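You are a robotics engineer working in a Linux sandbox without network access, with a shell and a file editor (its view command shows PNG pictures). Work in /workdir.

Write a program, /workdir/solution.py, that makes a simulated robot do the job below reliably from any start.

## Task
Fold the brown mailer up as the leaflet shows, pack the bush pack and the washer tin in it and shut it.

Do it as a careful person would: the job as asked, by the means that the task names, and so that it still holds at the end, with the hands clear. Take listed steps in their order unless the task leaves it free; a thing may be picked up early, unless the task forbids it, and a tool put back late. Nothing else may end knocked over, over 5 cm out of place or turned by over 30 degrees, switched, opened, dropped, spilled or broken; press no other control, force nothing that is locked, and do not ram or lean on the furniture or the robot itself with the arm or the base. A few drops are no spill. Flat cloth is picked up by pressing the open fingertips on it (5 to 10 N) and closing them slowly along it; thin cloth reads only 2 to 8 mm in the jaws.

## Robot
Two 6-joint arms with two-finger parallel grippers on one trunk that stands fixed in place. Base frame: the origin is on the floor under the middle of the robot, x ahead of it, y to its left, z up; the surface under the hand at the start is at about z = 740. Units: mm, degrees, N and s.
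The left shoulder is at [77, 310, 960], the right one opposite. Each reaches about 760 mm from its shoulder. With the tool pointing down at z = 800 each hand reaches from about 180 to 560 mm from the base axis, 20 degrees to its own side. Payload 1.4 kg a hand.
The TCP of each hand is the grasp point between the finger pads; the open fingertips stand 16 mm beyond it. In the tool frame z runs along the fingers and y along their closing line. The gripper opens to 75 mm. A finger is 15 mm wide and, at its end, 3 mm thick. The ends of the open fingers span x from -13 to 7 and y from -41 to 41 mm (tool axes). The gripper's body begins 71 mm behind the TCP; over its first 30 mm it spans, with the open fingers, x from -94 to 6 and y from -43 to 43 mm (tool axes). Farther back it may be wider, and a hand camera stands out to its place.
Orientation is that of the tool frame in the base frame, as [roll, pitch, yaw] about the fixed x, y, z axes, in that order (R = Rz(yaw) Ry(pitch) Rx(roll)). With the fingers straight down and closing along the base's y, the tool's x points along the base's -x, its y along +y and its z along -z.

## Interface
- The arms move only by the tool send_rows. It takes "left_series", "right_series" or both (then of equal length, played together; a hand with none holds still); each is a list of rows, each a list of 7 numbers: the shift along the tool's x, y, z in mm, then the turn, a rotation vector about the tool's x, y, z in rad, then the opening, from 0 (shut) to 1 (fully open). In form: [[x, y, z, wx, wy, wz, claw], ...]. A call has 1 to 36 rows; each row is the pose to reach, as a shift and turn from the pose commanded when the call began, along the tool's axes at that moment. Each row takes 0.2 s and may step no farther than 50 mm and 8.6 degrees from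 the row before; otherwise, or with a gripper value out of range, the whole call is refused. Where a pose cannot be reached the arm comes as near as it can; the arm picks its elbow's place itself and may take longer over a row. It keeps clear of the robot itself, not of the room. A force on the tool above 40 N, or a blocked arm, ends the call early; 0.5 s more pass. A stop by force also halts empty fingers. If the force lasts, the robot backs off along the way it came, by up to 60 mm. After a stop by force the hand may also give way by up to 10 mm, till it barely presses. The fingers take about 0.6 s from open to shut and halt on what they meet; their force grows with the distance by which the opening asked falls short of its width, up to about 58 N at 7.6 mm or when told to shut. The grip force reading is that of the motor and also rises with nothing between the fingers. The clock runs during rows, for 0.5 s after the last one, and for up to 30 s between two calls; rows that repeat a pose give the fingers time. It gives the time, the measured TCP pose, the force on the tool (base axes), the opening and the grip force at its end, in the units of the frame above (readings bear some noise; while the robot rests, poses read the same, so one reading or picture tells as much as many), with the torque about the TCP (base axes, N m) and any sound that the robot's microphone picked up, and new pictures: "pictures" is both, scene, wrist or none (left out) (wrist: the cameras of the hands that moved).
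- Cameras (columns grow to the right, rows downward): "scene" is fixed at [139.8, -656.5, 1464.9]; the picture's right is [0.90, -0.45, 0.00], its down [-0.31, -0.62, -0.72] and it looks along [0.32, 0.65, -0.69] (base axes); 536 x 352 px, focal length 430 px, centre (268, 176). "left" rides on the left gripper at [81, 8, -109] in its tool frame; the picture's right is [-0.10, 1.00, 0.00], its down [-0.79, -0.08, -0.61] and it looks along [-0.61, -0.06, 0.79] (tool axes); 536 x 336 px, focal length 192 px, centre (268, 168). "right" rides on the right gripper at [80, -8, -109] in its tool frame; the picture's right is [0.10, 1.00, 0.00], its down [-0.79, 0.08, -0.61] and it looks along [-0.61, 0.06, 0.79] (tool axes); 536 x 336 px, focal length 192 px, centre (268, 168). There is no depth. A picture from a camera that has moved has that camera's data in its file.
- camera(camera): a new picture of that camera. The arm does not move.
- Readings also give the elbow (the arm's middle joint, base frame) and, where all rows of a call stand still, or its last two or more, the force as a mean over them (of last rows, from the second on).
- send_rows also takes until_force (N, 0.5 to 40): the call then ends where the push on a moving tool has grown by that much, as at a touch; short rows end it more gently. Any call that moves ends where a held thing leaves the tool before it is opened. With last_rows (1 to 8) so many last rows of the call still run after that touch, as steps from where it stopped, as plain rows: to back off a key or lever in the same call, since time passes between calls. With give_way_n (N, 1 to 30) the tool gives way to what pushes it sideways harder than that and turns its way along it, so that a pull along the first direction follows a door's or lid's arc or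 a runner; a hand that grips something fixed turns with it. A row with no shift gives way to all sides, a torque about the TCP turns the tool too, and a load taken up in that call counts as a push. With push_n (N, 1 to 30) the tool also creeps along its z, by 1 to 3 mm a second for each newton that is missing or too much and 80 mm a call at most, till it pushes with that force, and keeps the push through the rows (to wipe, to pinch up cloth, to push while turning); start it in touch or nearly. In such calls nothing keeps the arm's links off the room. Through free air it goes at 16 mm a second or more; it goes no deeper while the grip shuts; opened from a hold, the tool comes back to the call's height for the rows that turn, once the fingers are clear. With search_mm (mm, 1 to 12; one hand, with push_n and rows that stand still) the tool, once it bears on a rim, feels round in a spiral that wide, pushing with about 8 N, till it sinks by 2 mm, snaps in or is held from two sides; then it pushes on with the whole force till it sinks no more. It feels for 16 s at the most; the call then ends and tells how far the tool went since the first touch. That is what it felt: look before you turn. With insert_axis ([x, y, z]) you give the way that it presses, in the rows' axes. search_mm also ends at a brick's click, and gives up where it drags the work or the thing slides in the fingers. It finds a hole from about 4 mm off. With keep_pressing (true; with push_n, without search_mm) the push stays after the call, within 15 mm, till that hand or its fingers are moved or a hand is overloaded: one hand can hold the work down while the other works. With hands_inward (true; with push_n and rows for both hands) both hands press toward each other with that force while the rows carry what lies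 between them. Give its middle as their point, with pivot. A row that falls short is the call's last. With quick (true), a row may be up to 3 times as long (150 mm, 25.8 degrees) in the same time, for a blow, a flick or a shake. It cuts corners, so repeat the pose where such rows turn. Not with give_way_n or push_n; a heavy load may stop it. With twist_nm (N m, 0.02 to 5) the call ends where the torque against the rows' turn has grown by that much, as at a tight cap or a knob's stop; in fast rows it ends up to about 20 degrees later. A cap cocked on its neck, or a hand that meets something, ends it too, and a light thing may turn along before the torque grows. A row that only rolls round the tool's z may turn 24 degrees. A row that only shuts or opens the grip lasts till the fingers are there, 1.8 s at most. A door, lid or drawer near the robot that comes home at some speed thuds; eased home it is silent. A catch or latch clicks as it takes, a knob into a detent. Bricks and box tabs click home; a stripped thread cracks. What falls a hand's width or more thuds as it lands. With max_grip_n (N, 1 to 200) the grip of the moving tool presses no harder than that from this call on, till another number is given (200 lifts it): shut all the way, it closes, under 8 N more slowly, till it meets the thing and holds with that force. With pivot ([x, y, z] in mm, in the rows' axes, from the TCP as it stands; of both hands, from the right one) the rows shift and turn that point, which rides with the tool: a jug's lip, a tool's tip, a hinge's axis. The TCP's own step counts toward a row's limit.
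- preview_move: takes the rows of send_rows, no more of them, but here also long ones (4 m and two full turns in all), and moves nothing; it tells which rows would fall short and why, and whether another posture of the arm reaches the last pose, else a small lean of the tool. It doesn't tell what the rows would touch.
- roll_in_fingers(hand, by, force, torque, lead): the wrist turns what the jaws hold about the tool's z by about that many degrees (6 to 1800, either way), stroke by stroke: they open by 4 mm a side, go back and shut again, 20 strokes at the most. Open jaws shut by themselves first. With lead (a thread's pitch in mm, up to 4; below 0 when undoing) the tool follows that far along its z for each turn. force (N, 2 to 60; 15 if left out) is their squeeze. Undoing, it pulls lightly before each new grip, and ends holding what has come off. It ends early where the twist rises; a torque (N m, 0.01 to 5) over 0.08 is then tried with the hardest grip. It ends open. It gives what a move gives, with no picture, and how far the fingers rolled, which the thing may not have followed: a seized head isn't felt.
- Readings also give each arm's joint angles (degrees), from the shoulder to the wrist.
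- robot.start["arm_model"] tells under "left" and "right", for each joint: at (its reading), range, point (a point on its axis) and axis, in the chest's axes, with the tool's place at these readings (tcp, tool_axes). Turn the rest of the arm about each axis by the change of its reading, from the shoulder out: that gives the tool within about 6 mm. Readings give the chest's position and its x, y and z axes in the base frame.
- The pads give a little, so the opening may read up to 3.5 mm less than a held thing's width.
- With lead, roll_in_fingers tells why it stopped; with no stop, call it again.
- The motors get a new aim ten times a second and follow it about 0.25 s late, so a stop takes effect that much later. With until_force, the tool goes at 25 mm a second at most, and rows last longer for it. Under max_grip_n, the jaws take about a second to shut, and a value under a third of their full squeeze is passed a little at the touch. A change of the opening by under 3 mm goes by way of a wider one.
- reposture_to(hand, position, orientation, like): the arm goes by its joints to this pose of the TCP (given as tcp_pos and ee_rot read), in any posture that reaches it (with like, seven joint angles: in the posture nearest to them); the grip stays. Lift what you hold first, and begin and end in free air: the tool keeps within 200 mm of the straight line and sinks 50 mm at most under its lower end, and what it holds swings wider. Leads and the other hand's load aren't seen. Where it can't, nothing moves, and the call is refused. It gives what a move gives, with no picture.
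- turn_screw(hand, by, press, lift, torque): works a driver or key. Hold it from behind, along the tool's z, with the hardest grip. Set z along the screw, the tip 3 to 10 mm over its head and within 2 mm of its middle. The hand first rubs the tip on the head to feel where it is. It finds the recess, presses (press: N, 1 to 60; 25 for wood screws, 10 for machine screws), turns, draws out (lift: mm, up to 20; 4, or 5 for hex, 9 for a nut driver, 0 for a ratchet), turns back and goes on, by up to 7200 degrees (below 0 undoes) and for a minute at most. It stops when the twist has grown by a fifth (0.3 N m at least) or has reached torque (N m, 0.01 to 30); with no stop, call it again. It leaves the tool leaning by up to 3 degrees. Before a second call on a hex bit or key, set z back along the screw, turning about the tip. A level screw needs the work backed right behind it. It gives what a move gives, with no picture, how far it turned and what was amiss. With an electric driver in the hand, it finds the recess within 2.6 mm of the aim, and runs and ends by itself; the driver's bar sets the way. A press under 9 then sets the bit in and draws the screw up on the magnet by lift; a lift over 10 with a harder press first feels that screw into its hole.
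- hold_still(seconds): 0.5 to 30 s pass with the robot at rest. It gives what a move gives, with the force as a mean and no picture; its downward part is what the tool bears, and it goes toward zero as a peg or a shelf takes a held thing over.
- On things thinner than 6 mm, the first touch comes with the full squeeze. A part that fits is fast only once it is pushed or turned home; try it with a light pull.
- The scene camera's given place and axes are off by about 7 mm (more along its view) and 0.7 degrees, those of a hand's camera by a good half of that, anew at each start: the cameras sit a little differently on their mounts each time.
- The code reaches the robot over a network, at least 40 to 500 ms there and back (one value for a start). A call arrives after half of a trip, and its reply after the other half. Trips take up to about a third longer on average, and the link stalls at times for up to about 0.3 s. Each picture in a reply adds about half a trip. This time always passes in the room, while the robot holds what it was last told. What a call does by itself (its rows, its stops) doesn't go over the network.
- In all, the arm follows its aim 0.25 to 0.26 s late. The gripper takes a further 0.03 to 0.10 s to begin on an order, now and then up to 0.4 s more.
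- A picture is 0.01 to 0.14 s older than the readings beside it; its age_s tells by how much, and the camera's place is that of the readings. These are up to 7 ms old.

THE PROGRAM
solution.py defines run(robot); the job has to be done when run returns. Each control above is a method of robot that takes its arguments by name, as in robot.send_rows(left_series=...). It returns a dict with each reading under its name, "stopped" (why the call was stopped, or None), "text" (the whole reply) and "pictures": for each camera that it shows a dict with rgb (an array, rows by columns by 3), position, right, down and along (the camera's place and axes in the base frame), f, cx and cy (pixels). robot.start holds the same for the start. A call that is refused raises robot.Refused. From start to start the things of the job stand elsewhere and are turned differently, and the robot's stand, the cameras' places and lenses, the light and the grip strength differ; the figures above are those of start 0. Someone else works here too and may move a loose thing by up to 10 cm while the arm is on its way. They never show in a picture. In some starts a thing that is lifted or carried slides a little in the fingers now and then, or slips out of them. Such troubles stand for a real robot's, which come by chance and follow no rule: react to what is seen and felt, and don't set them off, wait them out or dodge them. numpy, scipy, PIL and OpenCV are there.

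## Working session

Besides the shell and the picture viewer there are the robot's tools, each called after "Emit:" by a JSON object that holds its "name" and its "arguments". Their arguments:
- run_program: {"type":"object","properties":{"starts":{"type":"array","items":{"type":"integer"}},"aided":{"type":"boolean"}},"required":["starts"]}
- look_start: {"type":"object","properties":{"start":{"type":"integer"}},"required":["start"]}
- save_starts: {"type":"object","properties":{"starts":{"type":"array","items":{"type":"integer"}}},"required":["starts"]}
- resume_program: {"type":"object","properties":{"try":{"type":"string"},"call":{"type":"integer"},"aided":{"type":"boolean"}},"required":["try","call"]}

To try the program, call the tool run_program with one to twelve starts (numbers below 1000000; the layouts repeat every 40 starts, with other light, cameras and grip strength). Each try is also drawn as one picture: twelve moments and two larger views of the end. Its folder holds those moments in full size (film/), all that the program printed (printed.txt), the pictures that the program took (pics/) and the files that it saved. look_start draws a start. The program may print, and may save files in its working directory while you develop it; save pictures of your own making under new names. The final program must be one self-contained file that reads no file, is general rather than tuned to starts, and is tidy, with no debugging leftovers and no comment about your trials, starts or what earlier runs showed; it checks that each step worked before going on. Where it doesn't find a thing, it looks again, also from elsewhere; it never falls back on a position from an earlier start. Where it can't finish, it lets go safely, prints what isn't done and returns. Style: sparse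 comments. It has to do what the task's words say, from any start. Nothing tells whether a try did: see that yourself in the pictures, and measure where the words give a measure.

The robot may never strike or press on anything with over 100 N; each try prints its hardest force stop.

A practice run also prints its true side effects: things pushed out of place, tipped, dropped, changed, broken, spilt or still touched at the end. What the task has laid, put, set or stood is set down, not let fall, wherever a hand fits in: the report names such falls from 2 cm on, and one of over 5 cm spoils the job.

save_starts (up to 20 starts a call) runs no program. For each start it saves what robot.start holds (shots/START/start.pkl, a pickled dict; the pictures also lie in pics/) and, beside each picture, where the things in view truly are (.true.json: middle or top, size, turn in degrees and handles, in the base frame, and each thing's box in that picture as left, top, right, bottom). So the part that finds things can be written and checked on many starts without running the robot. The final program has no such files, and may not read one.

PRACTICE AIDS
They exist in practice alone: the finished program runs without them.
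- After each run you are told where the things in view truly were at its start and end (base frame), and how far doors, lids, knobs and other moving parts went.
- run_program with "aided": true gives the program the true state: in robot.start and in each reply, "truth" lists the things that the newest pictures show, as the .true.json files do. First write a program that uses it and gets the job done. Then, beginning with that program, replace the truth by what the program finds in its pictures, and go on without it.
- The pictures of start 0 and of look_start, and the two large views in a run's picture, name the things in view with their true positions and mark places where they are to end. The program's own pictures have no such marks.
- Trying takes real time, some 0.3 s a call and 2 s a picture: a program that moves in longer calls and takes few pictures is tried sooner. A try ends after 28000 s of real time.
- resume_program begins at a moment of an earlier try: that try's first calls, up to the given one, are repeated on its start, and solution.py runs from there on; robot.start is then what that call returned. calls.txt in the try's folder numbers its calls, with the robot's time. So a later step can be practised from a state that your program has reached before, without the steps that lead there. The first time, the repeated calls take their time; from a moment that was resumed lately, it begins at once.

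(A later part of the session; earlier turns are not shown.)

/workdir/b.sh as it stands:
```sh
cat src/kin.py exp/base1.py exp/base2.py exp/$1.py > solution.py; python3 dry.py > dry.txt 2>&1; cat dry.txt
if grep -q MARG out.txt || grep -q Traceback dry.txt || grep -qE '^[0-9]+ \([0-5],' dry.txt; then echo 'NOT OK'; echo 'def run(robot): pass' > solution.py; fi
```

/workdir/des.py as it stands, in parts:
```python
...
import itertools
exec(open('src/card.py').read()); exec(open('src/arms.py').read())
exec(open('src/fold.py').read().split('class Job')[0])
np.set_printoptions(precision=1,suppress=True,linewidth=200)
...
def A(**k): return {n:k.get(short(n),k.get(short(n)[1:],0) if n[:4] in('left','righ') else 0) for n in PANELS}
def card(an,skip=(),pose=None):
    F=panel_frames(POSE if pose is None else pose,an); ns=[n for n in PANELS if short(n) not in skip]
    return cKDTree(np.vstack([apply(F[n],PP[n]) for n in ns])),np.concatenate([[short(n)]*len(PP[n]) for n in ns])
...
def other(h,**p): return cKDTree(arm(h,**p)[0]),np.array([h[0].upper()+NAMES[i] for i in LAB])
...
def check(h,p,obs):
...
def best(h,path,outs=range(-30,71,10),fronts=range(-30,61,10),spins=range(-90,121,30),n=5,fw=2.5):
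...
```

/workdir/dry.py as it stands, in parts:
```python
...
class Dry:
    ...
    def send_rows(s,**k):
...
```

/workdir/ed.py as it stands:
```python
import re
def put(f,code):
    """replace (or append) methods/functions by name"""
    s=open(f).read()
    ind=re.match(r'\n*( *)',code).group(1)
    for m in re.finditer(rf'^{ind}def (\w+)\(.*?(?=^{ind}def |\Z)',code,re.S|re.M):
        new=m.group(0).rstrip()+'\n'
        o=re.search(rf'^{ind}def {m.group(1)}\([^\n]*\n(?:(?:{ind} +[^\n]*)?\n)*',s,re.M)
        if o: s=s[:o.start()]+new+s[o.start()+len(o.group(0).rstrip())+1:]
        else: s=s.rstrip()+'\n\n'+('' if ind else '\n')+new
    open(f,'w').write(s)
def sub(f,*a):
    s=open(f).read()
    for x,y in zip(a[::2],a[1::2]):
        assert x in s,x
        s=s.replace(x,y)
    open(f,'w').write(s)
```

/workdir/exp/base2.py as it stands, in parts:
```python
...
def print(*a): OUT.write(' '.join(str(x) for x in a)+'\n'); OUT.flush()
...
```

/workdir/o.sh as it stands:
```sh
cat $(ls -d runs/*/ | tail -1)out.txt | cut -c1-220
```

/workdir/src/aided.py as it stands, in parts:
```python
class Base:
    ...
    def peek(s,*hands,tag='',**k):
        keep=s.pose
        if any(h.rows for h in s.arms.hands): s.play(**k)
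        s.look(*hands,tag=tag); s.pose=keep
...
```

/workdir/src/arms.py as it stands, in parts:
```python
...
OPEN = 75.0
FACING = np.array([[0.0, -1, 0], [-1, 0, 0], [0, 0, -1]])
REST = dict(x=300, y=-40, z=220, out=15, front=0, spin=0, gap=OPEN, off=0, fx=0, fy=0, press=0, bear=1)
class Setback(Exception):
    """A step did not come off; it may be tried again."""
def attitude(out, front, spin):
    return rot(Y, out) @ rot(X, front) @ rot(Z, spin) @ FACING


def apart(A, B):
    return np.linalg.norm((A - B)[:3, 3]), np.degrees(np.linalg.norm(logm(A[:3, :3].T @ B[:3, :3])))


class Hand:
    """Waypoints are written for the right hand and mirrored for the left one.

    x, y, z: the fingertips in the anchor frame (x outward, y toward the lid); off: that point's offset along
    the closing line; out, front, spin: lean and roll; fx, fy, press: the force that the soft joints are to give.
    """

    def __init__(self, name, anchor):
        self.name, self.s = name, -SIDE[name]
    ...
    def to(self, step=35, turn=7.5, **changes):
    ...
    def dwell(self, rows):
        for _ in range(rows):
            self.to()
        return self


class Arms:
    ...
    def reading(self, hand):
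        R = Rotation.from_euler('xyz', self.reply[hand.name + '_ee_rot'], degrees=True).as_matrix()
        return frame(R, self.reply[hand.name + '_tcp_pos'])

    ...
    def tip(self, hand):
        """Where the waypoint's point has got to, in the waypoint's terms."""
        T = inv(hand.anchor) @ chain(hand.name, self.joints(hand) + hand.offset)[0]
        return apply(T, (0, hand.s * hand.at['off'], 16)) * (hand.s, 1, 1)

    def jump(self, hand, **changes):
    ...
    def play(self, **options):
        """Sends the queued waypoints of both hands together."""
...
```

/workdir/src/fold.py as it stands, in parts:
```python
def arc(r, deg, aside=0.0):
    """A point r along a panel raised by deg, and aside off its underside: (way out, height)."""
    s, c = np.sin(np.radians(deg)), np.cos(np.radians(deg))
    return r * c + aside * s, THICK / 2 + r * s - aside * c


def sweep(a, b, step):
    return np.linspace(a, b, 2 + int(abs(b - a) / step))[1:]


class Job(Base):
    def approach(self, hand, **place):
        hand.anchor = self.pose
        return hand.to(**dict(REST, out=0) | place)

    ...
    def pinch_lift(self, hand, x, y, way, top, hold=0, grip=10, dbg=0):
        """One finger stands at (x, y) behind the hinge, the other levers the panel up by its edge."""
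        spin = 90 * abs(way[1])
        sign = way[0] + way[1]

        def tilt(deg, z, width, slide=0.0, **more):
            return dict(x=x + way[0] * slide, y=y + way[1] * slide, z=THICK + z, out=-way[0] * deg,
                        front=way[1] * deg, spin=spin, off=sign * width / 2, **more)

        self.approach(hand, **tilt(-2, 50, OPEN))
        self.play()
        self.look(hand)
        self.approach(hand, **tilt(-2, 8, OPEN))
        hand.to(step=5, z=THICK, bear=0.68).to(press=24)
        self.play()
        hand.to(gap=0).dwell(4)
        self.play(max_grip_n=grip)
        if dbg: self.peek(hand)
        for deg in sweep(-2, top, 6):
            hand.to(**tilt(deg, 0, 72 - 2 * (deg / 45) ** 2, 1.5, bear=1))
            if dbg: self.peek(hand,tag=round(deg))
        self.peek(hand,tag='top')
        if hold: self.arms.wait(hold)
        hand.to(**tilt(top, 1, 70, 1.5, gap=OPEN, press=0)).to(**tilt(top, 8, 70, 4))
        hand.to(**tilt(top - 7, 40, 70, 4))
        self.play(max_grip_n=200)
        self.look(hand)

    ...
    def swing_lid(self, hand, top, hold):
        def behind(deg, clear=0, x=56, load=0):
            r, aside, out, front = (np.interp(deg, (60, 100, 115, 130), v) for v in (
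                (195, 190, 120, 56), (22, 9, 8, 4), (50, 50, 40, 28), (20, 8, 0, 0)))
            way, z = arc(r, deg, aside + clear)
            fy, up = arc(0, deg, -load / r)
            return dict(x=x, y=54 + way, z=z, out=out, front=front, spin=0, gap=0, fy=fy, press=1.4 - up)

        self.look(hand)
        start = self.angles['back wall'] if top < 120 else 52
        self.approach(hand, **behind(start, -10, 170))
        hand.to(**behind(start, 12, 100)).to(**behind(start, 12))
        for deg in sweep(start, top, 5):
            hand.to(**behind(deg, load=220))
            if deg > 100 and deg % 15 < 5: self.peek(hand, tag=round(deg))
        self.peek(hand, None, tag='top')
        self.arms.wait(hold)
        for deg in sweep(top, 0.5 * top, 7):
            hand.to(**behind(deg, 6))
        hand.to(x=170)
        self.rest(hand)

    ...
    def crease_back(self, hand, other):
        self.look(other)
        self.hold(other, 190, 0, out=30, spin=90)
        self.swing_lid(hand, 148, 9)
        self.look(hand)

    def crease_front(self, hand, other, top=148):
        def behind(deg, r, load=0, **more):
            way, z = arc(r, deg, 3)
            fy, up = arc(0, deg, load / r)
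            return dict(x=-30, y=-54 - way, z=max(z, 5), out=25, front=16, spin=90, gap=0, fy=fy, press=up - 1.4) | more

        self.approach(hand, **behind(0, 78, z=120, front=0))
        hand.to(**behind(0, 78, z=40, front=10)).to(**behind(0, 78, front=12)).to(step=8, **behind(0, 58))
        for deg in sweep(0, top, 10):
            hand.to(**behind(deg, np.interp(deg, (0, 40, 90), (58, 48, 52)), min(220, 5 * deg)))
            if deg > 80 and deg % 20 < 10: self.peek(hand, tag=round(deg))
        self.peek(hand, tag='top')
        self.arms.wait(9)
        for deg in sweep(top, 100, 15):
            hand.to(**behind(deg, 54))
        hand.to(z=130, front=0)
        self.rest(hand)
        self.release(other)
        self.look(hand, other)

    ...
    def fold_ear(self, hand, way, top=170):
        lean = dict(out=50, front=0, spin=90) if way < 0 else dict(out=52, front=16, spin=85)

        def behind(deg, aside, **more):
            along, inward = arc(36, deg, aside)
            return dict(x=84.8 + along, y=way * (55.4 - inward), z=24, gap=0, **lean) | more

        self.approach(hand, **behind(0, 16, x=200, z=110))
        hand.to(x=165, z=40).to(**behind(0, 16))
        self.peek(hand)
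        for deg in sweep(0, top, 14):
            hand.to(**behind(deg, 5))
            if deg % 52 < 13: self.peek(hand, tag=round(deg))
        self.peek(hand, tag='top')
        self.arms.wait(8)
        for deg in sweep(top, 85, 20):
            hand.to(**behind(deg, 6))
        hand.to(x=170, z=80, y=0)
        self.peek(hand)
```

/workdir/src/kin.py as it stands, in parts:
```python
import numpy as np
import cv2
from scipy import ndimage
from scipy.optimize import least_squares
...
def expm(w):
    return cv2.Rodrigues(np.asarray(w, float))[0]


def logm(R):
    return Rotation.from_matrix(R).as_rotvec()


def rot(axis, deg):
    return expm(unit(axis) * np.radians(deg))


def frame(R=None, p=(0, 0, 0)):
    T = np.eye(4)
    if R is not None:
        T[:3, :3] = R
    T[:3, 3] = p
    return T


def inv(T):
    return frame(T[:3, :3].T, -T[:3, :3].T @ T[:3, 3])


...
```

```bash
cd /workdir && python3 - <<'E'
from ed import *
put('src/fold.py','''
    def roll_side(self, hand, other):
        level = dict(other.at)
        other.to(x=level['x'] + 7, z=level['z'] + 8, out=level['out'] + 10, turn=3)
        self.approach(hand, x=250, y=-12, z=90, out=50, front=25, gap=0)
        self.peek(hand)
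        hand.to(x=242, z=12).to(step=12, x=195, z=12)
        self.peek(hand)
        hand.to(step=12, x=192, z=32, out=58)
        self.play()
        other.to(**level, turn=3)
        for deg in sweep(18, 90, 8):
            way, z = arc(105, deg, 4)
            gap = np.interp(deg, (50, 90), (0, 52))
            hand.to(x=88.2 + way, z=z, out=60, gap=gap, off=gap / 2)
            if deg % 30 < 7.2: self.peek(hand, tag=round(deg))
        for deg in sweep(0, 165, 10):
            way, z = arc(35, 90 + deg, 5)
            x, z = 85 + way, 64 + z
            across, down = 91 - x, max(0, z - 48)
            gap = np.hypot(across, down)
            hand.to(x=x, z=z, out=min(60, np.degrees(np.arctan2(down, across))), gap=gap, off=gap / 2)
            if deg % 29 < 9.6: self.peek(hand, tag=round(deg))
        hand.to(x=85, z=28, off=0, gap=14)
        self.peek(hand)
        hand.to(gap=0).dwell(3)
        self.peek(hand)
        hand.to(gap=40).dwell(2).to(z=110, y=-40)
        self.peek(hand)
''')
sub('src/fold.py',"hand, 148, 9)","hand, 143, 9)","top=148","top=143","            if deg > 100 and deg % 15 < 5: self.peek(hand, tag=round(deg))\n","","            if deg > 80 and deg % 20 < 10: self.peek(hand, tag=round(deg))\n","","            if deg % 52 < 13: self.peek(hand, tag=round(deg))\n","","behind(0, 16","behind(0, 24")
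E
python3 mk.py 28:130 'roll_side(R,L)'
```

```text
runs/028_start19
```

Emit:
{"name": "resume_program", "arguments": {"try": "028_start19", "call": 130, "aided": true}}

```text
start 19: the program ran to its end; ended at 230 s after 25 calls; force stops 0; side effects: mailer front is still touched; mailer right side is still touched; mailer right inner is still touched; picture: runs/029_start19/film.png
truly, at the start (base frame, mm): brown mailer middle [364.0, 47.0, 741.0], turned -93.0 degrees; bush pack middle [583.0, 243.0, 750.0], turned -69.0 degrees; brown mailer inside top [368.0, 47.0, 743.0], turned -93.0 degrees; washer tin middle [488.0, -148.0, 749.0], turned -103.0 degrees; sealing sleeve middle [369.0, 570.0, 749.0], turned -90.0 degrees; blanking slide middle [441.0, 615.0, 799.0], turned -90.0 degrees; sealing sleeve middle [373.0, 510.0, 749.0], turned -90.0 degrees; sealing sleeve middle [373.0, 630.0, 749.0], turned -90.0 degrees; test nipple middle [442.0, 530.0, 766.0], turned -90.0 degrees; blanking slide middle [489.0, 615.0, 799.0], turned -90.0 degrees; test nipple middle [490.0, 530.0, 766.0], turned -90.0 degrees; nipple holder middle [490.0, 530.0, 750.0], turned -90.0 degrees; slide holder middle [490.0, 615.0, 755.0], turned -90.0 degrees; blanking slide middle [537.0, 615.0, 799.0], turned -90.0 degrees; test nipple middle [538.0, 530.0, 766.0], turned -90.0 degrees; clamp bar middle [330.0, 860.0, 746.0], turned -90.0 degrees
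truly, at the end (base frame, mm): brown mailer middle [376.0, 6.0, 744.0], turned -89.0 degrees; bush pack middle [583.0, 243.0, 750.0], turned -69.0 degrees; brown mailer inside top [380.0, 6.0, 746.0], turned -89.0 degrees; washer tin middle [492.0, -151.0, 749.0], turned -105.0 degrees; brown mailer right front ear middle [346.0, -80.0, 774.0], turned to 89.6 degrees (shut 90.0, open 0.0); brown mailer right wall top middle [377.0, -81.0, 809.0], turned to 57.6 degrees (shut 90.0, open 0.0); brown mailer right inner wall middle [377.0, -72.0, 779.0], turned to 112.0 degrees (shut 90.0, open 0.0); brown mailer right outer wall middle [377.0, -83.0, 774.0], turned to 89.6 degrees (shut 90.0, open 0.0); brown mailer front wall middle [321.0, 4.0, 777.0], turned to 88.1 degrees (shut 90.0, open 0.0); brown mailer right back ear middle [414.0, -80.0, 777.0], turned to 89.4 degrees (shut 90.0, open 0.0); brown mailer left front ear middle [319.0, 113.0, 779.0], turned to -0.6 degrees (shut 90.0, open 0.0); brown mailer left outer wall middle [374.0, 127.0, 748.0], turned to 0.6 degrees (shut 90.0, open 0.0); brown mailer back wall middle [436.0, 6.0, 776.0], turned to 78.6 degrees (shut 90.0, open 0.0); brown mailer right lid wing middle [454.0, -97.0, 856.0], turned to 1.3 degrees (shut 90.0, open 0.0); brown mailer left back ear middle [439.0, 114.0, 776.0], turned to -11.7 degrees (shut 90.0, open 0.0); brown mailer lid middle [453.0, 4.0, 859.0], turned to 0.6 degrees (shut 90.0, open 0.0)
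truly, parts that move: brown mailer right back ear turns from 90 (shut) to 0 (open) degrees: -0.2 at the start, -27.1 to 150.8 on the way, 89.4 at the end; brown mailer right outer wall turns from 90 (shut) to 0 (open) degrees: 0.1 at the start, 0 to 90.6 on the way, 89.6 at the end; brown mailer right wall top turns from 90 (shut) to 0 (open) degrees: 0.3 at the start, 0.2 to 70.7 on the way, 57.6 at the end; brown mailer right lid wing turns from 90 (shut) to 0 (open) degrees: 0.2 at the start, 0.2 to 2 on the way, 1.3 at the end; brown mailer right front ear turns from 90 (shut) to 0 (open) degrees: 0 at the start, -13.9 to 161.6 on the way, 89.6 at the end; brown mailer right inner wall turns from 90 (shut) to 0 (open) degrees: -0 at the start, -0 to 112 on the way, 112 at the end; brown mailer back wall turns from 90 (shut) to 0 (open) degrees: 23.3 at the start, 23.3 to 147.6 on the way, 78.6 at the end; brown mailer lid turns from 90 (shut) to 0 (open) degrees: -0.4 at the start, -0.7 to 7.9 on the way, 0.6 at the end
```

```bash
cd /workdir && sh o.sh
```

```text
== roll_side(R,L)
132  (370.3 8.4 14.3 y-89.6 t7) F89 B77 rfe96 lbe-12 lO3 lT3 | r e[1,0,-1] F[1,2,-1] op0
134  (371.7 15.1 10.6 y-89.1 t5) F89 B77 rfe96 rbe89 rO2 lbe-12 lO3 lT2 | r e[3,3,-1] F[3,1,0] op0
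137 32 (375.2 5.7 3.6 y-89.7 t2) F88 B77 rfe96 rbe89 rO27 rT9 rI9 lbe-12 | r e[1,2,-3] F[2,1,-3] op0
139 61 (374.9 5.3 3.5 y-89.7 t2) F88 B77 rfe96 rbe89 rO59 rT7 rI6 lbe-12 | r e[0,0,-2] F[2,2,-1] op15
141 90 (374.9 5.2 3.4 y-89.8 t2) F88 B77 rfe96 rbe89 rO89 rT6 rI5 lbe-12 | r e[0,0,1] F[2,-1,2] op52
143 29 (374.9 5.2 3.4 y-89.8 t2) F88 B77 rfe96 rbe91 rO91 rT26 rI12 lbe-12 | r e[0,-1,0] F[3,1,2] op54
145 58 (375.2 5.7 3.3 y-89.6 t2) F88 B77 rfe97 rbe93 rO90 rT52 rI12 lbe-12 | r e[1,1,0] F[4,0,1] op52
147 87 (375.1 6.0 3.2 y-89.5 t2) F88 B78 rfe97 rbe96 rO90 rT65 rI27 | r e[0,3,0] F[3,-1,2] op47
149 116 (375.2 6.1 3.3 y-89.5 t2) F88 B78 rfe96 rbe98 rO90 rT71 rI45 | r e[-1,3,3] F[4,-3,4] op41
151 146 (375.2 6.2 3.0 y-89.4 t2) F88 B78 rfe98 rbe94 rO90 rT63 rI82 lbe-12 | r e[0,4,3] F[1,0,6] op28
  ! 152 stopped in row 3 (right hand): the held thing left the tool; the commanded pose is now the measured one
SETBACK stopped in row 3 (right hand): the held thing left the tool; the commanded pose is now the measured one
155  (375.8 6.1 2.8 y-89.2 t2) F88 B78 rfe90 rbe90 rO90 rT58 rI112 lbe-12 | l e[-3,4,4] F[0,0,-1] op2 | r e[-1,6,11] F[3,-3,4] op15
```

```bash
cd /workdir && python3 - <<'E'
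from ed import *
put('src/arms.py','''
    def play(self, carrying=False, **options):
        """Sends the queued waypoints of both hands together."""
        busy = [hand for hand in self.hands if hand.rows]
        length = max(len(hand.rows) for hand in busy)
        goals = [[hand.rows[min(i, len(hand.rows) - 1)] for hand in busy] for i in range(length)]
        for hand in busy:
            hand.rows = []
        for _ in range(20):
            goals = within_limits([hand.sent for hand in busy], goals)
            part, series = goals[:36], {}
            for k, hand in enumerate(busy):
                steps = [(inv(hand.sent) @ row[k][0], row[k][1]) for row in part]
                series[hand.name + '_series'] = [
                    np.r_[D[:3, 3], logm(D[:3, :3]), np.clip(gap / OPEN, 0, 1)].tolist() for D, gap in steps]
            self.reply = self.robot.send_rows(**series, **options)
            self.heard += self.reply['text']
            stop = self.reply['stopped']
            for k, hand in enumerate(busy):
                hand.sent = self.reading(hand) if stop else part[-1][k][0]
            # A fold that gives way between the jaws reads like a lost grip.
            if stop and (carrying or 'left the tool' not in stop):
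                raise Setback(stop)
            row = re.search(r'row (\\d+)', stop or '')
            goals = goals[int(row.group(1)) - 1 if row else len(part):]
            if not goals:
                return
        raise Setback('the move was stopped again and again')
''')
sub('src/arms.py',"class Hand:",'''def within_limits(starts, goals):
    rows = []
    for goal in goals:
        n = 1 + int(max(np.max(np.divide(apart(A, B), (48, 8.3))) for A, (B, _) in zip(starts, goal)))
        legs = [(A, inv(A) @ B, gap) for A, (B, gap) in zip(starts, goal)]
        rows += [[(A @ frame(expm(logm(D[:3, :3]) * k / n), D[:3, 3] * k / n), gap) for A, D, gap in legs]
                 for k in range(1, n + 1)]
        starts = [B for B, _ in goal]
    return rows


class Hand:''')
sub('src/kin.py',"import numpy as np\nimport cv2\n","import re\n\nimport cv2\nimport numpy as np\n")
sub('src/fold.py',"            if deg % 30 < 7.2: self.peek(hand, tag=round(deg))\n","","            if deg % 29 < 9.6: self.peek(hand, tag=round(deg))\n","")
put('src/fold.py','''
    def let_go(self, hand):
        hand.to(gap=40).dwell(1).to(z=90, x=hand.at['x'] + 30).to(z=140, x=130)
        self.rest(hand)

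    def rest(self, *hands):
        for hand in hands:
            hand.to(**REST)
        self.play()
        for hand in hands:
            self.arms.jump(hand)
''')
E
python3 mk.py 28:130 'roll_side(R,L)' 'rest(R)' 'let_go(L)' 'look(L,R)' 'pinch_front(R)' 'fold_ear(L,1)' 'fold_ear(L,-1)' 'roll_side(L,R)' 'rest(L)' 'let_go(R)' 'look(L,R,None)'
```

```text
runs/028_start19
```

Emit:
{"name": "resume_program", "arguments": {"try": "028_start19", "call": 130, "aided": true}}

```text
start 19: the program ran to its end; ended at 315 s after 64 calls; force stops 0; side effects: none; picture: runs/030_start19/film.png
truly, at the start (base frame, mm): brown mailer middle [364.0, 47.0, 741.0], turned -93.0 degrees; bush pack middle [583.0, 243.0, 750.0], turned -69.0 degrees; brown mailer inside top [368.0, 47.0, 743.0], turned -93.0 degrees; washer tin middle [488.0, -148.0, 749.0], turned -103.0 degrees; sealing sleeve middle [369.0, 570.0, 749.0], turned -90.0 degrees; blanking slide middle [441.0, 615.0, 799.0], turned -90.0 degrees; sealing sleeve middle [373.0, 510.0, 749.0], turned -90.0 degrees; sealing sleeve middle [373.0, 630.0, 749.0], turned -90.0 degrees; test nipple middle [442.0, 530.0, 766.0], turned -90.0 degrees; blanking slide middle [489.0, 615.0, 799.0], turned -90.0 degrees; test nipple middle [490.0, 530.0, 766.0], turned -90.0 degrees; nipple holder middle [490.0, 530.0, 750.0], turned -90.0 degrees; slide holder middle [490.0, 615.0, 755.0], turned -90.0 degrees; blanking slide middle [537.0, 615.0, 799.0], turned -90.0 degrees; test nipple middle [538.0, 530.0, 766.0], turned -90.0 degrees; clamp bar middle [330.0, 860.0, 746.0], turned -90.0 degrees
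truly, at the end (base frame, mm): brown mailer middle [375.0, 6.0, 741.0], turned -90.0 degrees; bush pack middle [583.0, 243.0, 750.0], turned -69.0 degrees; brown mailer inside top [379.0, 6.0, 743.0], turned -90.0 degrees; washer tin middle [492.0, -151.0, 749.0], turned -105.0 degrees; brown mailer left wall top middle [374.0, 136.0, 795.0], turned to 34.2 degrees (shut 90.0, open 0.0); brown mailer right wall top middle [375.0, -132.0, 788.0], turned to 34.0 degrees (shut 90.0, open 0.0); brown mailer right inner wall middle [375.0, -108.0, 811.0], turned to 65.8 degrees (shut 90.0, open 0.0); brown mailer left inner wall middle [374.0, 109.0, 815.0], turned to 63.7 degrees (shut 90.0, open 0.0); brown mailer left lid wing middle [450.0, 107.0, 857.0], turned to -1.3 degrees (shut 90.0, open 0.0); brown mailer right lid wing middle [451.0, -95.0, 857.0], turned to -0.1 degrees (shut 90.0, open 0.0); brown mailer left outer wall middle [374.0, 115.0, 767.0], turned to 50.1 degrees (shut 90.0, open 0.0); brown mailer right outer wall middle [375.0, -107.0, 763.0], turned to 41.8 degrees (shut 90.0, open 0.0); brown mailer right front ear middle [342.0, -79.0, 774.0], turned to 89.9 degrees (shut 90.0, open 0.0); brown mailer left front ear middle [341.0, 90.0, 774.0], turned to 90.0 degrees (shut 90.0, open 0.0); sealing sleeve middle [373.0, 510.0, 749.0], turned -90.0 degrees; brown mailer left back ear middle [410.0, 92.0, 776.0], turned to 87.3 degrees (shut 90.0, open 0.0)
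truly, parts that move: brown mailer front wall turns from 90 (shut) to 0 (open) degrees: 89.7 at the start, 88.6 to 89.9 on the way, 88.8 at the end; brown mailer left front ear turns from 90 (shut) to 0 (open) degrees: -0.7 at the start, -0.7 to 161.6 on the way, 90 at the end; brown mailer right inner wall turns from 90 (shut) to 0 (open) degrees: -0 at the start, -0 to 121.7 on the way, 65.8 at the end; brown mailer right wall top turns from 90 (shut) to 0 (open) degrees: 0.2 at the start, 0.2 to 57.8 on the way, 34 at the end; brown mailer left outer wall turns from 90 (shut) to 0 (open) degrees: 0 at the start, 0 to 90.4 on the way, 50.1 at the end; brown mailer right outer wall turns from 90 (shut) to 0 (open) degrees: 0.1 at the start, 0.1 to 90.4 on the way, 41.8 at the end; brown mailer right back ear turns from 90 (shut) to 0 (open) degrees: 89.4 at the start, 86.8 to 90 on the way, 87.8 at the end; brown mailer right lid wing turns from 90 (shut) to 0 (open) degrees: 1.3 at the start, -0.1 to 1.3 on the way, -0.1 at the end
```

```bash
cd /workdir && sh o.sh
```

```text
== roll_side(R,L)
132  (370.4 8.4 14.3 y-89.6 t6) F89 B77 rfe96 rbe89 lbe-12 lO3 | r e[1,0,-1] F[1,2,-1] op0
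134  (371.9 15.2 10.6 y-89.0 t5) F89 B77 rfe96 rbe89 rO2 lbe-12 lO3 | r e[3,4,-1] F[3,1,2] op0
  ! 136 stopped in row 29 (right hand): the held thing left the tool; the commanded pose is now the measured one
138  (374.8 6.5 2.6 y-89.3 t2) F89 B78 rfe90 rbe89 rO90 rT58 rI112 lbe-12 | r e[-2,6,6] F[3,-3,12] op15
140  (374.8 6.6 1.8 y-89.2 t1) F89 B79 rfe90 rbe90 rO90 rT58 rI122 lbe-12 | r e[-1,6,5] F[3,-2,12] op8
142  (372.0 3.8 1.9 y-90.0 t1) F89 B79 rfe90 rbe87 rO50 rT34 rI66 lbe-12 | r e[1,-1,-3] F[0,1,-3] op40
   snap 143 t 227.3
== rest(R)
   snap 146 t 231.6
== let_go(L)
   snap 149 t 238.5
== look(L,R)
151  (372.0 4.0 -0.1 y-90.0 t0) rfe90 rbe87 rO50 rT34 rI66 | l e[0,0,-1] F[0,-1,-2] op75 | r e[1,0,0] F[-1,-1,0] op75
   snap 152 t 239.9
== pinch_front(R)
153  (372.0 4.0 -0.1 y-90.0 t0) rfe90 rbe87 rO50 rT34 rI66 | r e[1,0,0] F[-1,-1,0] op75
155  (372.0 4.6 0.2 y-89.5 t0) F90 B78 rfe90 rbe87 rO42 rT34 rI66 lbe-12 | r e[1,-1,-1] F[1,-2,1] op2
   snap 156 t 246.8
== fold_ear(L,1)
158  (373.4 1.7 0.1 y-91.1 t0) F90 B78 rfe90 rbe87 rO42 rT34 rI66 lbe-11 | l e[1,7,5] F[5,1,4] op0
160 top (373.3 1.8 0.0 y-91.0 t0) F90 B77 rfe90 rbe88 rO42 rT34 rI66 lbe154 | l e[1,-1,0] F[2,-2,2] op0
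163  (373.2 2.4 0.1 y-90.7 t0) F90 rfe90 rbe88 rO42 rT34 rI66 lbe92 | l e[2,0,-1] F[-1,1,-2] op0
   snap 164 t 266.3
== fold_ear(L,-1)
166  (373.2 2.5 0.1 y-90.6 t0) F90 B77 rfe90 rbe88 rO42 rT34 rI66 lbe92 | l e[0,-1,1] F[0,-1,2] op0
168 top (374.1 3.2 0.1 y-89.7 t0) F89 B78 rfe90 rbe88 rO42 rT34 rI66 lfe161 lbe92 | l e[3,7,-1] F[3,4,0] op0
171  (373.9 3.3 0.1 y-89.6 t0) F89 rfe90 rbe88 rO42 rT34 rI66 lfe96 lbe92 | l e[3,-1,-3] F[-1,-2,-2] op0
   snap 172 t 284.1
== roll_side(L,R)
174  (374.3 2.0 14.4 y-90.1 t9) F89 B78 rfe90 rbe88 rO42 rT34 rI66 lfe96 | l e[0,-1,-1] F[-1,-2,0] op0
176  (374.2 2.0 14.4 y-90.1 t9) F89 B78 rfe90 rO42 rT34 rI66 lfe96 lbe92 | l e[-1,-1,1] F[0,-1,-2] op0
179  (376.1 3.3 0.3 y-90.1 t0) F89 B78 rfe90 rbe88 rO42 rT34 rI66 lfe92 lbe91 lO90 lT61 lI110 | l e[-1,6,6] F[0,-2,16] op13
181  (376.3 3.1 0.2 y-90.3 t0) F89 B79 rfe90 rbe88 rO42 rT34 rI66 lfe90 lbe90 lO90 lT60 lI120 | l e[0,6,5] F[4,-4,12] op8
183  (374.2 5.6 0.4 y-89.7 t0) F89 B79 rfe90 rbe88 rO42 rT34 rI66 lfe90 lbe87 lO50 lI64 | l e[-1,0,-1] F[0,1,-2] op40
   snap 184 t 302.4
== rest(L)
   snap 187 t 306.5
== let_go(R)
   snap 190 t 313.2
== look(L,R,None)
193  (374.5 5.6 -0.1 y-89.8 t0) rfe90 rO42 rT34 rI66 lfe90 lbe87 lO50 lT34 lI64 | l e[1,1,0] F[1,-1,-1] op75 | r e[-1,1,0] F[-1,0,0] op75
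   snap 194 t 314.6
```

```bash
cd /workdir && python3 - <<'E'
from ed import *
sub('src/fold.py',"""        hand.to(gap=0).dwell(3)
        self.peek(hand)
        hand.to(gap=40).dwell(2).to(z=110, y=-40)
        self.peek(hand)""","""        hand.to(gap=0).dwell(4)
        self.peek(hand, max_grip_n=12)
        hand.to(gap=40).dwell(2).to(z=110, y=-40)
        self.peek(hand, max_grip_n=200)""")
E
python3 mk.py 28:130 'swing_lid(R,100,.5)' 'roll_side(R,L)'
```

```text
runs/028_start19
```

Emit:
{"name": "resume_program", "arguments": {"try": "028_start19", "call": 130, "aided": true}}

```text
start 19: the program ran to its end; ended at 239 s after 20 calls; force stops 0; side effects: mailer front is still touched; picture: runs/031_start19/film.png
truly, at the start (base frame, mm): brown mailer middle [364.0, 47.0, 741.0], turned -93.0 degrees; bush pack middle [583.0, 243.0, 750.0], turned -69.0 degrees; brown mailer inside top [368.0, 47.0, 743.0], turned -93.0 degrees; washer tin middle [488.0, -148.0, 749.0], turned -103.0 degrees; sealing sleeve middle [369.0, 570.0, 749.0], turned -90.0 degrees; blanking slide middle [441.0, 615.0, 799.0], turned -90.0 degrees; sealing sleeve middle [373.0, 510.0, 749.0], turned -90.0 degrees; sealing sleeve middle [373.0, 630.0, 749.0], turned -90.0 degrees; test nipple middle [442.0, 530.0, 766.0], turned -90.0 degrees; blanking slide middle [489.0, 615.0, 799.0], turned -90.0 degrees; test nipple middle [490.0, 530.0, 766.0], turned -90.0 degrees; nipple holder middle [490.0, 530.0, 750.0], turned -90.0 degrees; slide holder middle [490.0, 615.0, 755.0], turned -90.0 degrees; blanking slide middle [537.0, 615.0, 799.0], turned -90.0 degrees; test nipple middle [538.0, 530.0, 766.0], turned -90.0 degrees; clamp bar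 middle [330.0, 860.0, 746.0], turned -90.0 degrees
truly, at the end (base frame, mm): brown mailer middle [372.0, 3.0, 742.0], turned -90.0 degrees; bush pack middle [583.0, 243.0, 750.0], turned -69.0 degrees; brown mailer inside top [376.0, 3.0, 744.0], turned -90.0 degrees; washer tin middle [492.0, -151.0, 749.0], turned -105.0 degrees; brown mailer front wall middle [317.0, 3.0, 775.0], turned to 88.6 degrees (shut 90.0, open 0.0); brown mailer left front ear middle [317.0, 112.0, 775.0], turned to -0.6 degrees (shut 90.0, open 0.0); brown mailer right inner wall middle [372.0, -100.0, 818.0], turned to 42.8 degrees (shut 90.0, open 0.0); brown mailer right front ear middle [341.0, -82.0, 774.0], turned to 89.2 degrees (shut 90.0, open 0.0); brown mailer left outer wall middle [372.0, 124.0, 743.0], turned to 0.6 degrees (shut 90.0, open 0.0); brown mailer right outer wall middle [371.0, -106.0, 767.0], turned to 50.5 degrees (shut 90.0, open 0.0); brown mailer right lid wing middle [435.0, -99.0, 858.0], turned to 1.3 degrees (shut 90.0, open 0.0); brown mailer right back ear middle [404.0, -83.0, 775.0], turned to 88.3 degrees (shut 90.0, open 0.0); brown mailer back wall middle [429.0, 3.0, 774.0], turned to 85.0 degrees (shut 90.0, open 0.0); brown mailer left wall top middle [372.0, 160.0, 744.0], turned to 1.2 degrees (shut 90.0, open 0.0); brown mailer left back ear middle [434.0, 111.0, 773.0], turned to -11.7 degrees (shut 90.0, open 0.0); brown mailer lid middle [436.0, 2.0, 859.0], turned to 0.9 degrees (shut 90.0, open 0.0)
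truly, parts that move: brown mailer front wall turns from 90 (shut) to 0 (open) degrees: 89.7 at the start, 88.5 to 89.7 on the way, 88.6 at the end; brown mailer left front ear turns from 90 (shut) to 0 (open) degrees: -0.7 at the start, -0.7 to -0.6 on the way, -0.6 at the end; brown mailer right inner wall turns from 90 (shut) to 0 (open) degrees: -0 at the start, -0 to 79.4 on the way, 42.8 at the end; brown mailer right wall top turns from 90 (shut) to 0 (open) degrees: 0.2 at the start, 0.2 to 85.2 on the way, 49.5 at the end; brown mailer left outer wall turns from 90 (shut) to 0 (open) degrees: 0 at the start, 0 to 2.8 on the way, 0.6 at the end; brown mailer right outer wall turns from 90 (shut) to 0 (open) degrees: 0.1 at the start, 0.1 to 90.5 on the way, 50.5 at the end; brown mailer right back ear turns from 90 (shut) to 0 (open) degrees: 89.4 at the start, 88.3 to 92.3 on the way, 88.3 at the end; brown mailer right lid wing turns from 90 (shut) to 0 (open) degrees: 1.3 at the start, 1.3 to 1.3 on the way, 1.3 at the end
```

```bash
cd /workdir && sh o.sh
```

```text
== swing_lid(R,100,.5)
131  (369.8 7.3 0.1 y-89.9 t0) F90 B77 rfe96 rbe89 lbe-12 | r e[0,1,-2] F[0,0,-1] op0
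134 top (368.3 6.0 0.2 y-91.0 t0) F90 B92 Lid6 Tk-2 rfe96 rbe89 lbe-12 | r e[1,10,-1] F[2,8,2] op0
   snap 138 t 221.7
== roll_side(R,L)
140  (370.7 7.5 14.4 y-89.8 t7) F89 B87 rfe96 rbe89 lbe-12 lO3 | r e[1,0,0] F[0,0,3] op0
142  (371.7 15.5 9.9 y-89.2 t5) F89 B86 rfe96 rbe89 rO3 rT2 lbe-12 lO3 | r e[3,1,-1] F[3,-1,2] op0
145  (375.0 6.9 1.0 y-89.3 t1) F88 B86 rfe94 rbe92 rO90 rT85 rI79 lbe-12 | r e[-2,5,9] F[2,-6,28] op17
147  (375.2 6.9 1.0 y-89.3 t1) F88 B86 rfe94 rbe92 rO90 rT85 rI79 lbe-12 | r e[-2,6,9] F[2,-4,24] op17
149  (371.5 3.3 1.1 y-90.3 t1) F89 B85 rfe89 rbe88 rO50 rT50 rI43 lbe-12 | r e[1,-1,-1] F[-1,0,-2] op40
   snap 150 t 238.8
```

```bash
cd /workdir && python3 - <<'E'
from ed import *
sub('src/fold.py',"sweep(0, 165, 10)","sweep(0, 155, 10)","arc(35, 90 + deg, 5)\n            x, z = 85 + way, 64 + z","arc(np.interp(deg, (0, 90), (47, 40)), 90 + deg, 2)\n            x, z = np.interp(deg, (0, 90), (88, 81.3)) + way, 66 + z",
"""        hand.to(x=85, z=28, off=0, gap=14)
        self.peek(hand)
        hand.to(gap=0).dwell(4)
        self.peek(hand, max_grip_n=12)""","""        self.peek(hand)
        hand.to(x=84, z=self.arms.tip(hand)[2] - 1, off=0, gap=0).dwell(5)
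        self.peek(hand, max_grip_n=grip)""","def roll_side(self, hand, other):","def roll_side(self, hand, other, grip=24):")
E
python3 mk.py 31:138 'roll_side(R,L)'
```

```text
runs/031_start19
144 (11, 'j5', 'j5') (42, 'plate') (24, 'right', [2.0, 21.0, 151.0, -37.0, 39.0, 38.0])
```

Emit:
{"name": "resume_program", "arguments": {"try": "031_start19", "call": 138, "aided": true}}

```text
start 19: the program ran to its end; ended at 238 s after 12 calls; force stops 0; side effects: mailer front is still touched; picture: runs/032_start19/film.png
truly, at the start (base frame, mm): brown mailer middle [364.0, 47.0, 741.0], turned -93.0 degrees; bush pack middle [583.0, 243.0, 750.0], turned -69.0 degrees; brown mailer inside top [368.0, 47.0, 743.0], turned -93.0 degrees; washer tin middle [488.0, -148.0, 749.0], turned -103.0 degrees; sealing sleeve middle [369.0, 570.0, 749.0], turned -90.0 degrees; blanking slide middle [441.0, 615.0, 799.0], turned -90.0 degrees; sealing sleeve middle [373.0, 510.0, 749.0], turned -90.0 degrees; sealing sleeve middle [373.0, 630.0, 749.0], turned -90.0 degrees; test nipple middle [442.0, 530.0, 766.0], turned -90.0 degrees; blanking slide middle [489.0, 615.0, 799.0], turned -90.0 degrees; test nipple middle [490.0, 530.0, 766.0], turned -90.0 degrees; nipple holder middle [490.0, 530.0, 750.0], turned -90.0 degrees; slide holder middle [490.0, 615.0, 755.0], turned -90.0 degrees; blanking slide middle [537.0, 615.0, 799.0], turned -90.0 degrees; test nipple middle [538.0, 530.0, 766.0], turned -90.0 degrees; clamp bar middle [330.0, 860.0, 746.0], turned -90.0 degrees
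truly, at the end (base frame, mm): brown mailer middle [373.0, 5.0, 744.0], turned -90.0 degrees; bush pack middle [583.0, 243.0, 750.0], turned -69.0 degrees; brown mailer inside top [377.0, 4.0, 745.0], turned -90.0 degrees; washer tin middle [492.0, -151.0, 749.0], turned -105.0 degrees; brown mailer front wall middle [318.0, 4.0, 776.0], turned to 88.7 degrees (shut 90.0, open 0.0); brown mailer left front ear middle [318.0, 112.0, 777.0], turned to -0.6 degrees (shut 90.0, open 0.0); brown mailer right inner wall middle [373.0, -101.0, 818.0], turned to 38.5 degrees (shut 90.0, open 0.0); brown mailer right front ear middle [342.0, -82.0, 773.0], turned to 89.2 degrees (shut 90.0, open 0.0); brown mailer left outer wall middle [373.0, 125.0, 747.0], turned to 0.6 degrees (shut 90.0, open 0.0); brown mailer right outer wall middle [373.0, -105.0, 766.0], turned to 50.0 degrees (shut 90.0, open 0.0); brown mailer right lid wing middle [436.0, -99.0, 858.0], turned to 1.3 degrees (shut 90.0, open 0.0); brown mailer right back ear middle [406.0, -82.0, 775.0], turned to 88.6 degrees (shut 90.0, open 0.0); brown mailer back wall middle [430.0, 4.0, 776.0], turned to 85.1 degrees (shut 90.0, open 0.0); brown mailer left wall top middle [373.0, 161.0, 748.0], turned to 1.2 degrees (shut 90.0, open 0.0); brown mailer left back ear middle [434.0, 112.0, 777.0], turned to -11.7 degrees (shut 90.0, open 0.0); brown mailer lid middle [436.0, 2.0, 861.0], turned to 1.0 degrees (shut 90.0, open 0.0)
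truly, parts that move: brown mailer front wall turns from 90 (shut) to 0 (open) degrees: 89.7 at the start, 88.3 to 89.7 on the way, 88.7 at the end; brown mailer left front ear turns from 90 (shut) to 0 (open) degrees: -0.7 at the start, -0.7 to -0.6 on the way, -0.6 at the end; brown mailer right inner wall turns from 90 (shut) to 0 (open) degrees: -0 at the start, -0 to 78.2 on the way, 38.5 at the end; brown mailer right wall top turns from 90 (shut) to 0 (open) degrees: 0.2 at the start, 0.2 to 97.5 on the way, 51.6 at the end; brown mailer left outer wall turns from 90 (shut) to 0 (open) degrees: 0 at the start, 0 to 2.8 on the way, 0.6 at the end; brown mailer right outer wall turns from 90 (shut) to 0 (open) degrees: 0.1 at the start, 0.1 to 90.4 on the way, 50 at the end; brown mailer right back ear turns from 90 (shut) to 0 (open) degrees: 89.4 at the start, 88.6 to 91.6 on the way, 88.6 at the end; brown mailer right lid wing turns from 90 (shut) to 0 (open) degrees: 1.3 at the start, 1.3 to 1.3 on the way, 1.3 at the end
```

```bash
cd /workdir && sh o.sh
```

```text
== roll_side(R,L)
140  (370.8 7.6 14.3 y-89.7 t6) F89 B86 rfe96 rbe89 lbe-12 lO3 | r e[1,1,0] F[0,0,2] op0
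142  (372.1 15.6 10.2 y-89.0 t5) F89 B86 rfe96 rbe89 rO3 rT2 lbe-12 lO3 | r e[3,2,-1] F[4,0,2] op0
145  (375.7 6.3 2.4 y-89.1 t2) F88 B86 rfe94 rbe92 rO90 rT98 rI53 lbe-12 | r e[1,3,3] F[0,0,4] op28
147  (374.8 5.6 2.2 y-89.2 t1) F88 B86 rfe92 rbe91 rO90 rT86 rI78 lbe-12 | r e[-2,2,1] F[0,0,1] op18
149  (373.0 4.5 2.3 y-89.9 t1) F89 B85 rfe89 rbe89 rO50 rT52 rI38 lbe-12 | r e[0,0,-1] F[0,1,-2] op39
   snap 150 t 237.9
```

```bash
cd /workdir && python3 - <<'E'
from ed import *
sub('src/fold.py',"""        self.peek(hand, max_grip_n=grip)""","""        self.peek(hand, max_grip_n=24)
        for g in (34, 44, 200, 20, 10):
            hand.dwell(5)
            self.peek(hand, max_grip_n=g, tag=g)
        for o in (-4, -8, -12):
            hand.to(out=o, turn=2)
            self.peek(hand, tag=o)""")
E
python3 mk.py 31:138 'roll_side(R,L)' -n
```

```text
runs/031_start19
144 (11, 'j5', 'j5') (42, 'plate') (24, 'right', [2.0, 21.0, 151.0, -37.0, 39.0, 38.0])
158 (13, 'j5', 'j5') (54, 'fin+') (47, 'right', [41.0, 27.0, 119.0, 17.0, 107.0, 37.0])
160 (2, 'j5', 'j5') (54, 'fin+') (45, 'right', [43.0, 30.0, 114.0, 22.0, 111.0, 38.0])
162 (0, 'j5', 'j5') (53, 'fin+') (43, 'right', [45.0, 32.0, 111.0, 27.0, 115.0, 39.0])
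164 (0, 'j5', 'j5') (49, 'fin+') (42, 'right', [48.0, 20.0, 109.0, 43.0, 115.0, 43.0])
```

Emit:
{"name": "resume_program", "arguments": {"try": "031_start19", "call": 138, "aided": true}}

```text
start 19: the program ran to its end; ended at 252 s after 28 calls; force stops 0; side effects: mailer front is still touched; picture: runs/033_start19/film.png
truly, at the start (base frame, mm): brown mailer middle [364.0, 47.0, 741.0], turned -93.0 degrees; bush pack middle [583.0, 243.0, 750.0], turned -69.0 degrees; brown mailer inside top [368.0, 47.0, 743.0], turned -93.0 degrees; washer tin middle [488.0, -148.0, 749.0], turned -103.0 degrees; sealing sleeve middle [369.0, 570.0, 749.0], turned -90.0 degrees; blanking slide middle [441.0, 615.0, 799.0], turned -90.0 degrees; sealing sleeve middle [373.0, 510.0, 749.0], turned -90.0 degrees; sealing sleeve middle [373.0, 630.0, 749.0], turned -90.0 degrees; test nipple middle [442.0, 530.0, 766.0], turned -90.0 degrees; blanking slide middle [489.0, 615.0, 799.0], turned -90.0 degrees; test nipple middle [490.0, 530.0, 766.0], turned -90.0 degrees; nipple holder middle [490.0, 530.0, 750.0], turned -90.0 degrees; slide holder middle [490.0, 615.0, 755.0], turned -90.0 degrees; blanking slide middle [537.0, 615.0, 799.0], turned -90.0 degrees; test nipple middle [538.0, 530.0, 766.0], turned -90.0 degrees; clamp bar middle [330.0, 860.0, 746.0], turned -90.0 degrees
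truly, at the end (base frame, mm): brown mailer middle [373.0, 9.0, 742.0], turned -89.0 degrees; bush pack middle [583.0, 243.0, 750.0], turned -69.0 degrees; brown mailer inside top [377.0, 9.0, 743.0], turned -89.0 degrees; washer tin middle [492.0, -151.0, 749.0], turned -105.0 degrees; brown mailer front wall middle [318.0, 8.0, 774.0], turned to 88.6 degrees (shut 90.0, open 0.0); brown mailer left front ear middle [316.0, 117.0, 773.0], turned to -0.6 degrees (shut 90.0, open 0.0); brown mailer right wall top middle [374.0, -77.0, 807.0], turned to 79.4 degrees (shut 90.0, open 0.0); brown mailer right front ear middle [343.0, -77.0, 773.0], turned to 89.5 degrees (shut 90.0, open 0.0); brown mailer right inner wall middle [374.0, -73.0, 776.0], turned to 99.8 degrees (shut 90.0, open 0.0); brown mailer right outer wall middle [374.0, -80.0, 774.0], turned to 89.6 degrees (shut 90.0, open 0.0); brown mailer left outer wall middle [371.0, 130.0, 742.0], turned to 0.6 degrees (shut 90.0, open 0.0); brown mailer right lid wing middle [436.0, -91.0, 859.0], turned to 1.2 degrees (shut 90.0, open 0.0); brown mailer right back ear middle [407.0, -76.0, 774.0], turned to 89.5 degrees (shut 90.0, open 0.0); brown mailer back wall middle [429.0, 9.0, 774.0], turned to 85.8 degrees (shut 90.0, open 0.0); brown mailer left wall top middle [371.0, 165.0, 742.0], turned to 1.2 degrees (shut 90.0, open 0.0); brown mailer left back ear middle [433.0, 118.0, 772.0], turned to -11.7 degrees (shut 90.0, open 0.0)
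truly, parts that move: brown mailer front wall turns from 90 (shut) to 0 (open) degrees: 89.5 at the start, 88.3 to 89.5 on the way, 88.6 at the end; brown mailer left front ear turns from 90 (shut) to 0 (open) degrees: -0.7 at the start, -0.7 to -0.6 on the way, -0.6 at the end; brown mailer left outer wall turns from 90 (shut) to 0 (open) degrees: 0 at the start, 0 to 2.8 on the way, 0.6 at the end; brown mailer back wall turns from 90 (shut) to 0 (open) degrees: 86.9 at the start, 85.8 to 86.9 on the way, 85.8 at the end; brown mailer left back ear turns from 90 (shut) to 0 (open) degrees: -11.7 at the start, -11.7 to -11.7 on the way, -11.7 at the end; brown mailer right front ear turns from 90 (shut) to 0 (open) degrees: 96.2 at the start, 89.5 to 96.2 on the way, 89.5 at the end; brown mailer left wall top turns from 90 (shut) to 0 (open) degrees: -0.2 at the start, -0.2 to 3.2 on the way, 1.2 at the end; brown mailer lid turns from 90 (shut) to 0 (open) degrees: 1.4 at the start, 1.1 to 1.4 on the way, 1.1 at the end
```

```bash
cd /workdir && sh o.sh
```

```text
== roll_side(R,L)
140  (370.8 7.6 14.3 y-89.7 t6) F89 B86 rfe96 rbe89 lbe-12 lO3 | r e[1,1,0] F[0,0,2] op0
142  (372.1 15.6 10.2 y-89.0 t5) F89 B86 rfe96 rbe89 rO3 rT2 lbe-12 lO3 | r e[3,2,-1] F[4,0,2] op0
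145  (375.7 6.3 2.4 y-89.1 t2) F88 B86 rfe94 rbe92 rO90 rT98 rI53 lbe-12 | r e[1,3,3] F[0,0,4] op28
147  (374.8 5.7 2.2 y-89.2 t1) F88 B86 rfe91 rbe90 rO90 rT86 rI78 lbe-12 | r e[-2,2,1] F[1,0,2] op19
149 34 (374.5 6.4 1.6 y-89.1 t1) F88 B86 rfe92 rbe91 rO90 rT78 rI91 lbe-12 | r e[-2,2,2] F[1,2,3] op16
151 44 (374.7 7.9 0.8 y-89.1 t1) F88 B86 rfe90 rbe90 rO90 rT69 rI111 lbe-12 | r e[0,2,2] F[2,0,2] op9
153 200 (374.7 7.9 0.8 y-89.1 t1) F88 B86 rfe90 rbe90 rO90 rT69 rI111 lbe-12 | r e[0,2,2] F[2,1,2] op9
155 20 (374.7 7.9 0.8 y-89.1 t1) F88 B86 rfe90 rbe90 rO90 rT69 rI111 lbe-12 | r e[0,2,2] F[1,0,2] op9
157 10 (374.7 7.8 0.8 y-89.1 t1) F88 B86 rfe90 rbe90 rO90 rT69 rI111 lbe-12 | r e[0,2,2] F[2,0,2] op9
159 -4 (373.8 8.7 0.3 y-89.1 t0) F89 B86 rfe90 rbe90 rO90 rT73 rI107 lbe-12 | r e[-1,1,2] F[4,-1,2] op10
  ! 160 heard: click, click
161 -8 (373.3 9.0 0.2 y-89.0 t0) F89 B86 rfe90 rbe90 rO90 rT80 rI101 lbe-12 | r e[0,1,1] F[4,-1,3] op12
163 -12 (373.3 9.0 0.2 y-89.0 t0) F89 B86 rfe90 rbe90 rO90 rT80 rI101 lbe-12 | r e[0,1,1] F[5,-2,3] op14
165  (372.9 8.7 0.2 y-89.2 t0) F89 B86 rfe90 rbe90 rO90 rT79 rI100 lbe-12 | r e[0,0,-4] F[1,1,-3] op41
   snap 166 t 252.2
```

```bash
cd /workdir && cat > t.py <<'E'
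from des import *
BOX=dict(F=89,B=86,fe=90,be=90,O=90,T=88,I=92)
print('place')
for fr in (25,30,35): print(fr,check('right',dict(x=29,y=0,z=7,front=fr,gap=62),[card(A(**BOX),('base',))])[:2])
print('lid pinch')
for o in (30,45,60): print(o,check('left',dict(x=50,y=54,z=155,out=o,spin=90,gap=30),[card(A(**BOX|dict(B=90,lW=92)),('Lid','Tk'))])[:2])
H=other('left',x=50,y=54,z=155,out=40,spin=90,gap=3)
print('wing')
for es in ((0,45,90),(90,120,150),(0,45,90,120,150)):
  best('right',[(dict(x=76.7+arc(40,e,6)[0],y=55.4-arc(40,e,6)[1],z=125,gap=0),[card(A(**BOX|dict(B=90,rW=e)),()),H]) for e in es],outs=(20,30,40,50,60,70),fronts=(-10,0,10,20,30,40,50),n=3,fw=4)
print('tuck pinch')
H=other('left',x=38,y=-54,z=38,out=42,spin=90,gap=3)
print(check('left',dict(x=38,y=-54,z=38,out=42,spin=90,gap=3),[card(A(**BOX|dict(W=92)),('F',))])[:2])
def euler(R):
    s,f,o=Rotation.from_matrix(R@FACING.T).as_euler('zxy',degrees=True); return dict(out=o,front=f,spin=s)
for o,sp in ((0,90),(30,90),(50,90),(70,90),(50,-90),(70,-90)):
  r=[]
  for t in (0,40,70,100):
    w,z=arc(25,90+t); m,c,q=check('right',dict(x=30,y=60+w,z=170+z,gap=3,**euler(rot(X,t)@attitude(o,0,sp))),[card(A(**BOX|dict(W=92,Tk=t,Lid=3)),('Tk',)),H]); r.append((m,c[2]))
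  print(o,sp,r)
E
time python3 t.py
```

```text
place
25 (43, [(4, 'tip+/table'), (1, 'fin-/rT'), (8, 'rack-/rT')])
30 (46, [(4, 'tip+/table'), (1, 'fin-/rfe'), (5, 'rack-/rT')])
35 (48, [(3, 'tip-/table'), (1, 'fin-/rI'), (2, 'rack-/rT')])
lid pinch
30 (29, [(14, 'tip-/lW'), (18, 'fin-/lW'), (58, 'rack+/lW')])
45 (35, [(9, 'tip-/lW'), (12, 'fin-/lW'), (53, 'rack+/lW')])
60 (32, [(3, 'tip-/lW'), (6, 'fin-/lW'), (50, 'rack+/lW')])
wing
(70, -10, -60) (52, 15, [(13, 'fin-/rW'), (56, 'plate/table')])
(70, -10, 60) (52, 14, [(13, 'fin+/rW'), (58, 'rack-/rW')])
(70, -10, -90) (48, 18, [(12, 'fin-/rW'), (58, 'rack-/rW')])
(50, 40, 120) (56, 17, [(14, 'fin-/rW'), (91, 'j4/trunk')])
(40, 50, -30) (56, 16, [(14, 'fin+/rW'), (59, 'rack-/rW')])
(50, 40, -30) (55, 25, [(22, 'fin+/rW'), (55, 'plate/Tk')])
(70, 40, 0) (48, 12, [(23, 'fin+/rW'), (63, 'j4/trunk')])
(70, 30, -30) (44, 33, [(11, 'fin+/rW'), (57, 'rack-/rW')])
(70, 40, 30) (44, 26, [(11, 'fin+/rW'), (58, 'rack+/rW')])
tuck pinch
(44, [(18, 'tip+/lI'), (6, 'fin+/lT'), (16, 'plate/lW')])
0 90 [(-16, (19, 'plate/Lj5')), (37, (3, 'rack-/Lj5')), (34, (3, 'rack+/Lplate')), (-27, (0, 'j4/trunk'))]
30 90 [(24, (149, 'upper/trunk')), (49, (58, 'rack-/Lj5')), (24, (24, 'plate/Lplate')), (-33, (0, 'j4/trunk'))]
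50 90 [(33, (153, 'upper/trunk')), (40, (166, 'upper/trunk')), (19, (35, 'rack-/rW')), (-34, (6, 'j4/trunk'))]
70 90 [(23, (54, 'rack+/Lid')), (33, (49, 'rack-/rW')), (14, (33, 'rack-/rW')), (-26, (24, 'rack-/rW'))]
50 -90 [(7, (59, 'rack-/Lid')), (11, (57, 'rack+/rW')), (20, (37, 'rack+/rW')), (-24, (21, 'rack+/rW'))]
70 -90 [(-1, (43, 'rack-/Lid')), (8, (43, 'rack+/rW')), (19, (33, 'rack+/rW')), (-10, (26, 'rack+/rW'))]
real	0m13.633s
user	0m13.021s
sys	0m0.156s
```

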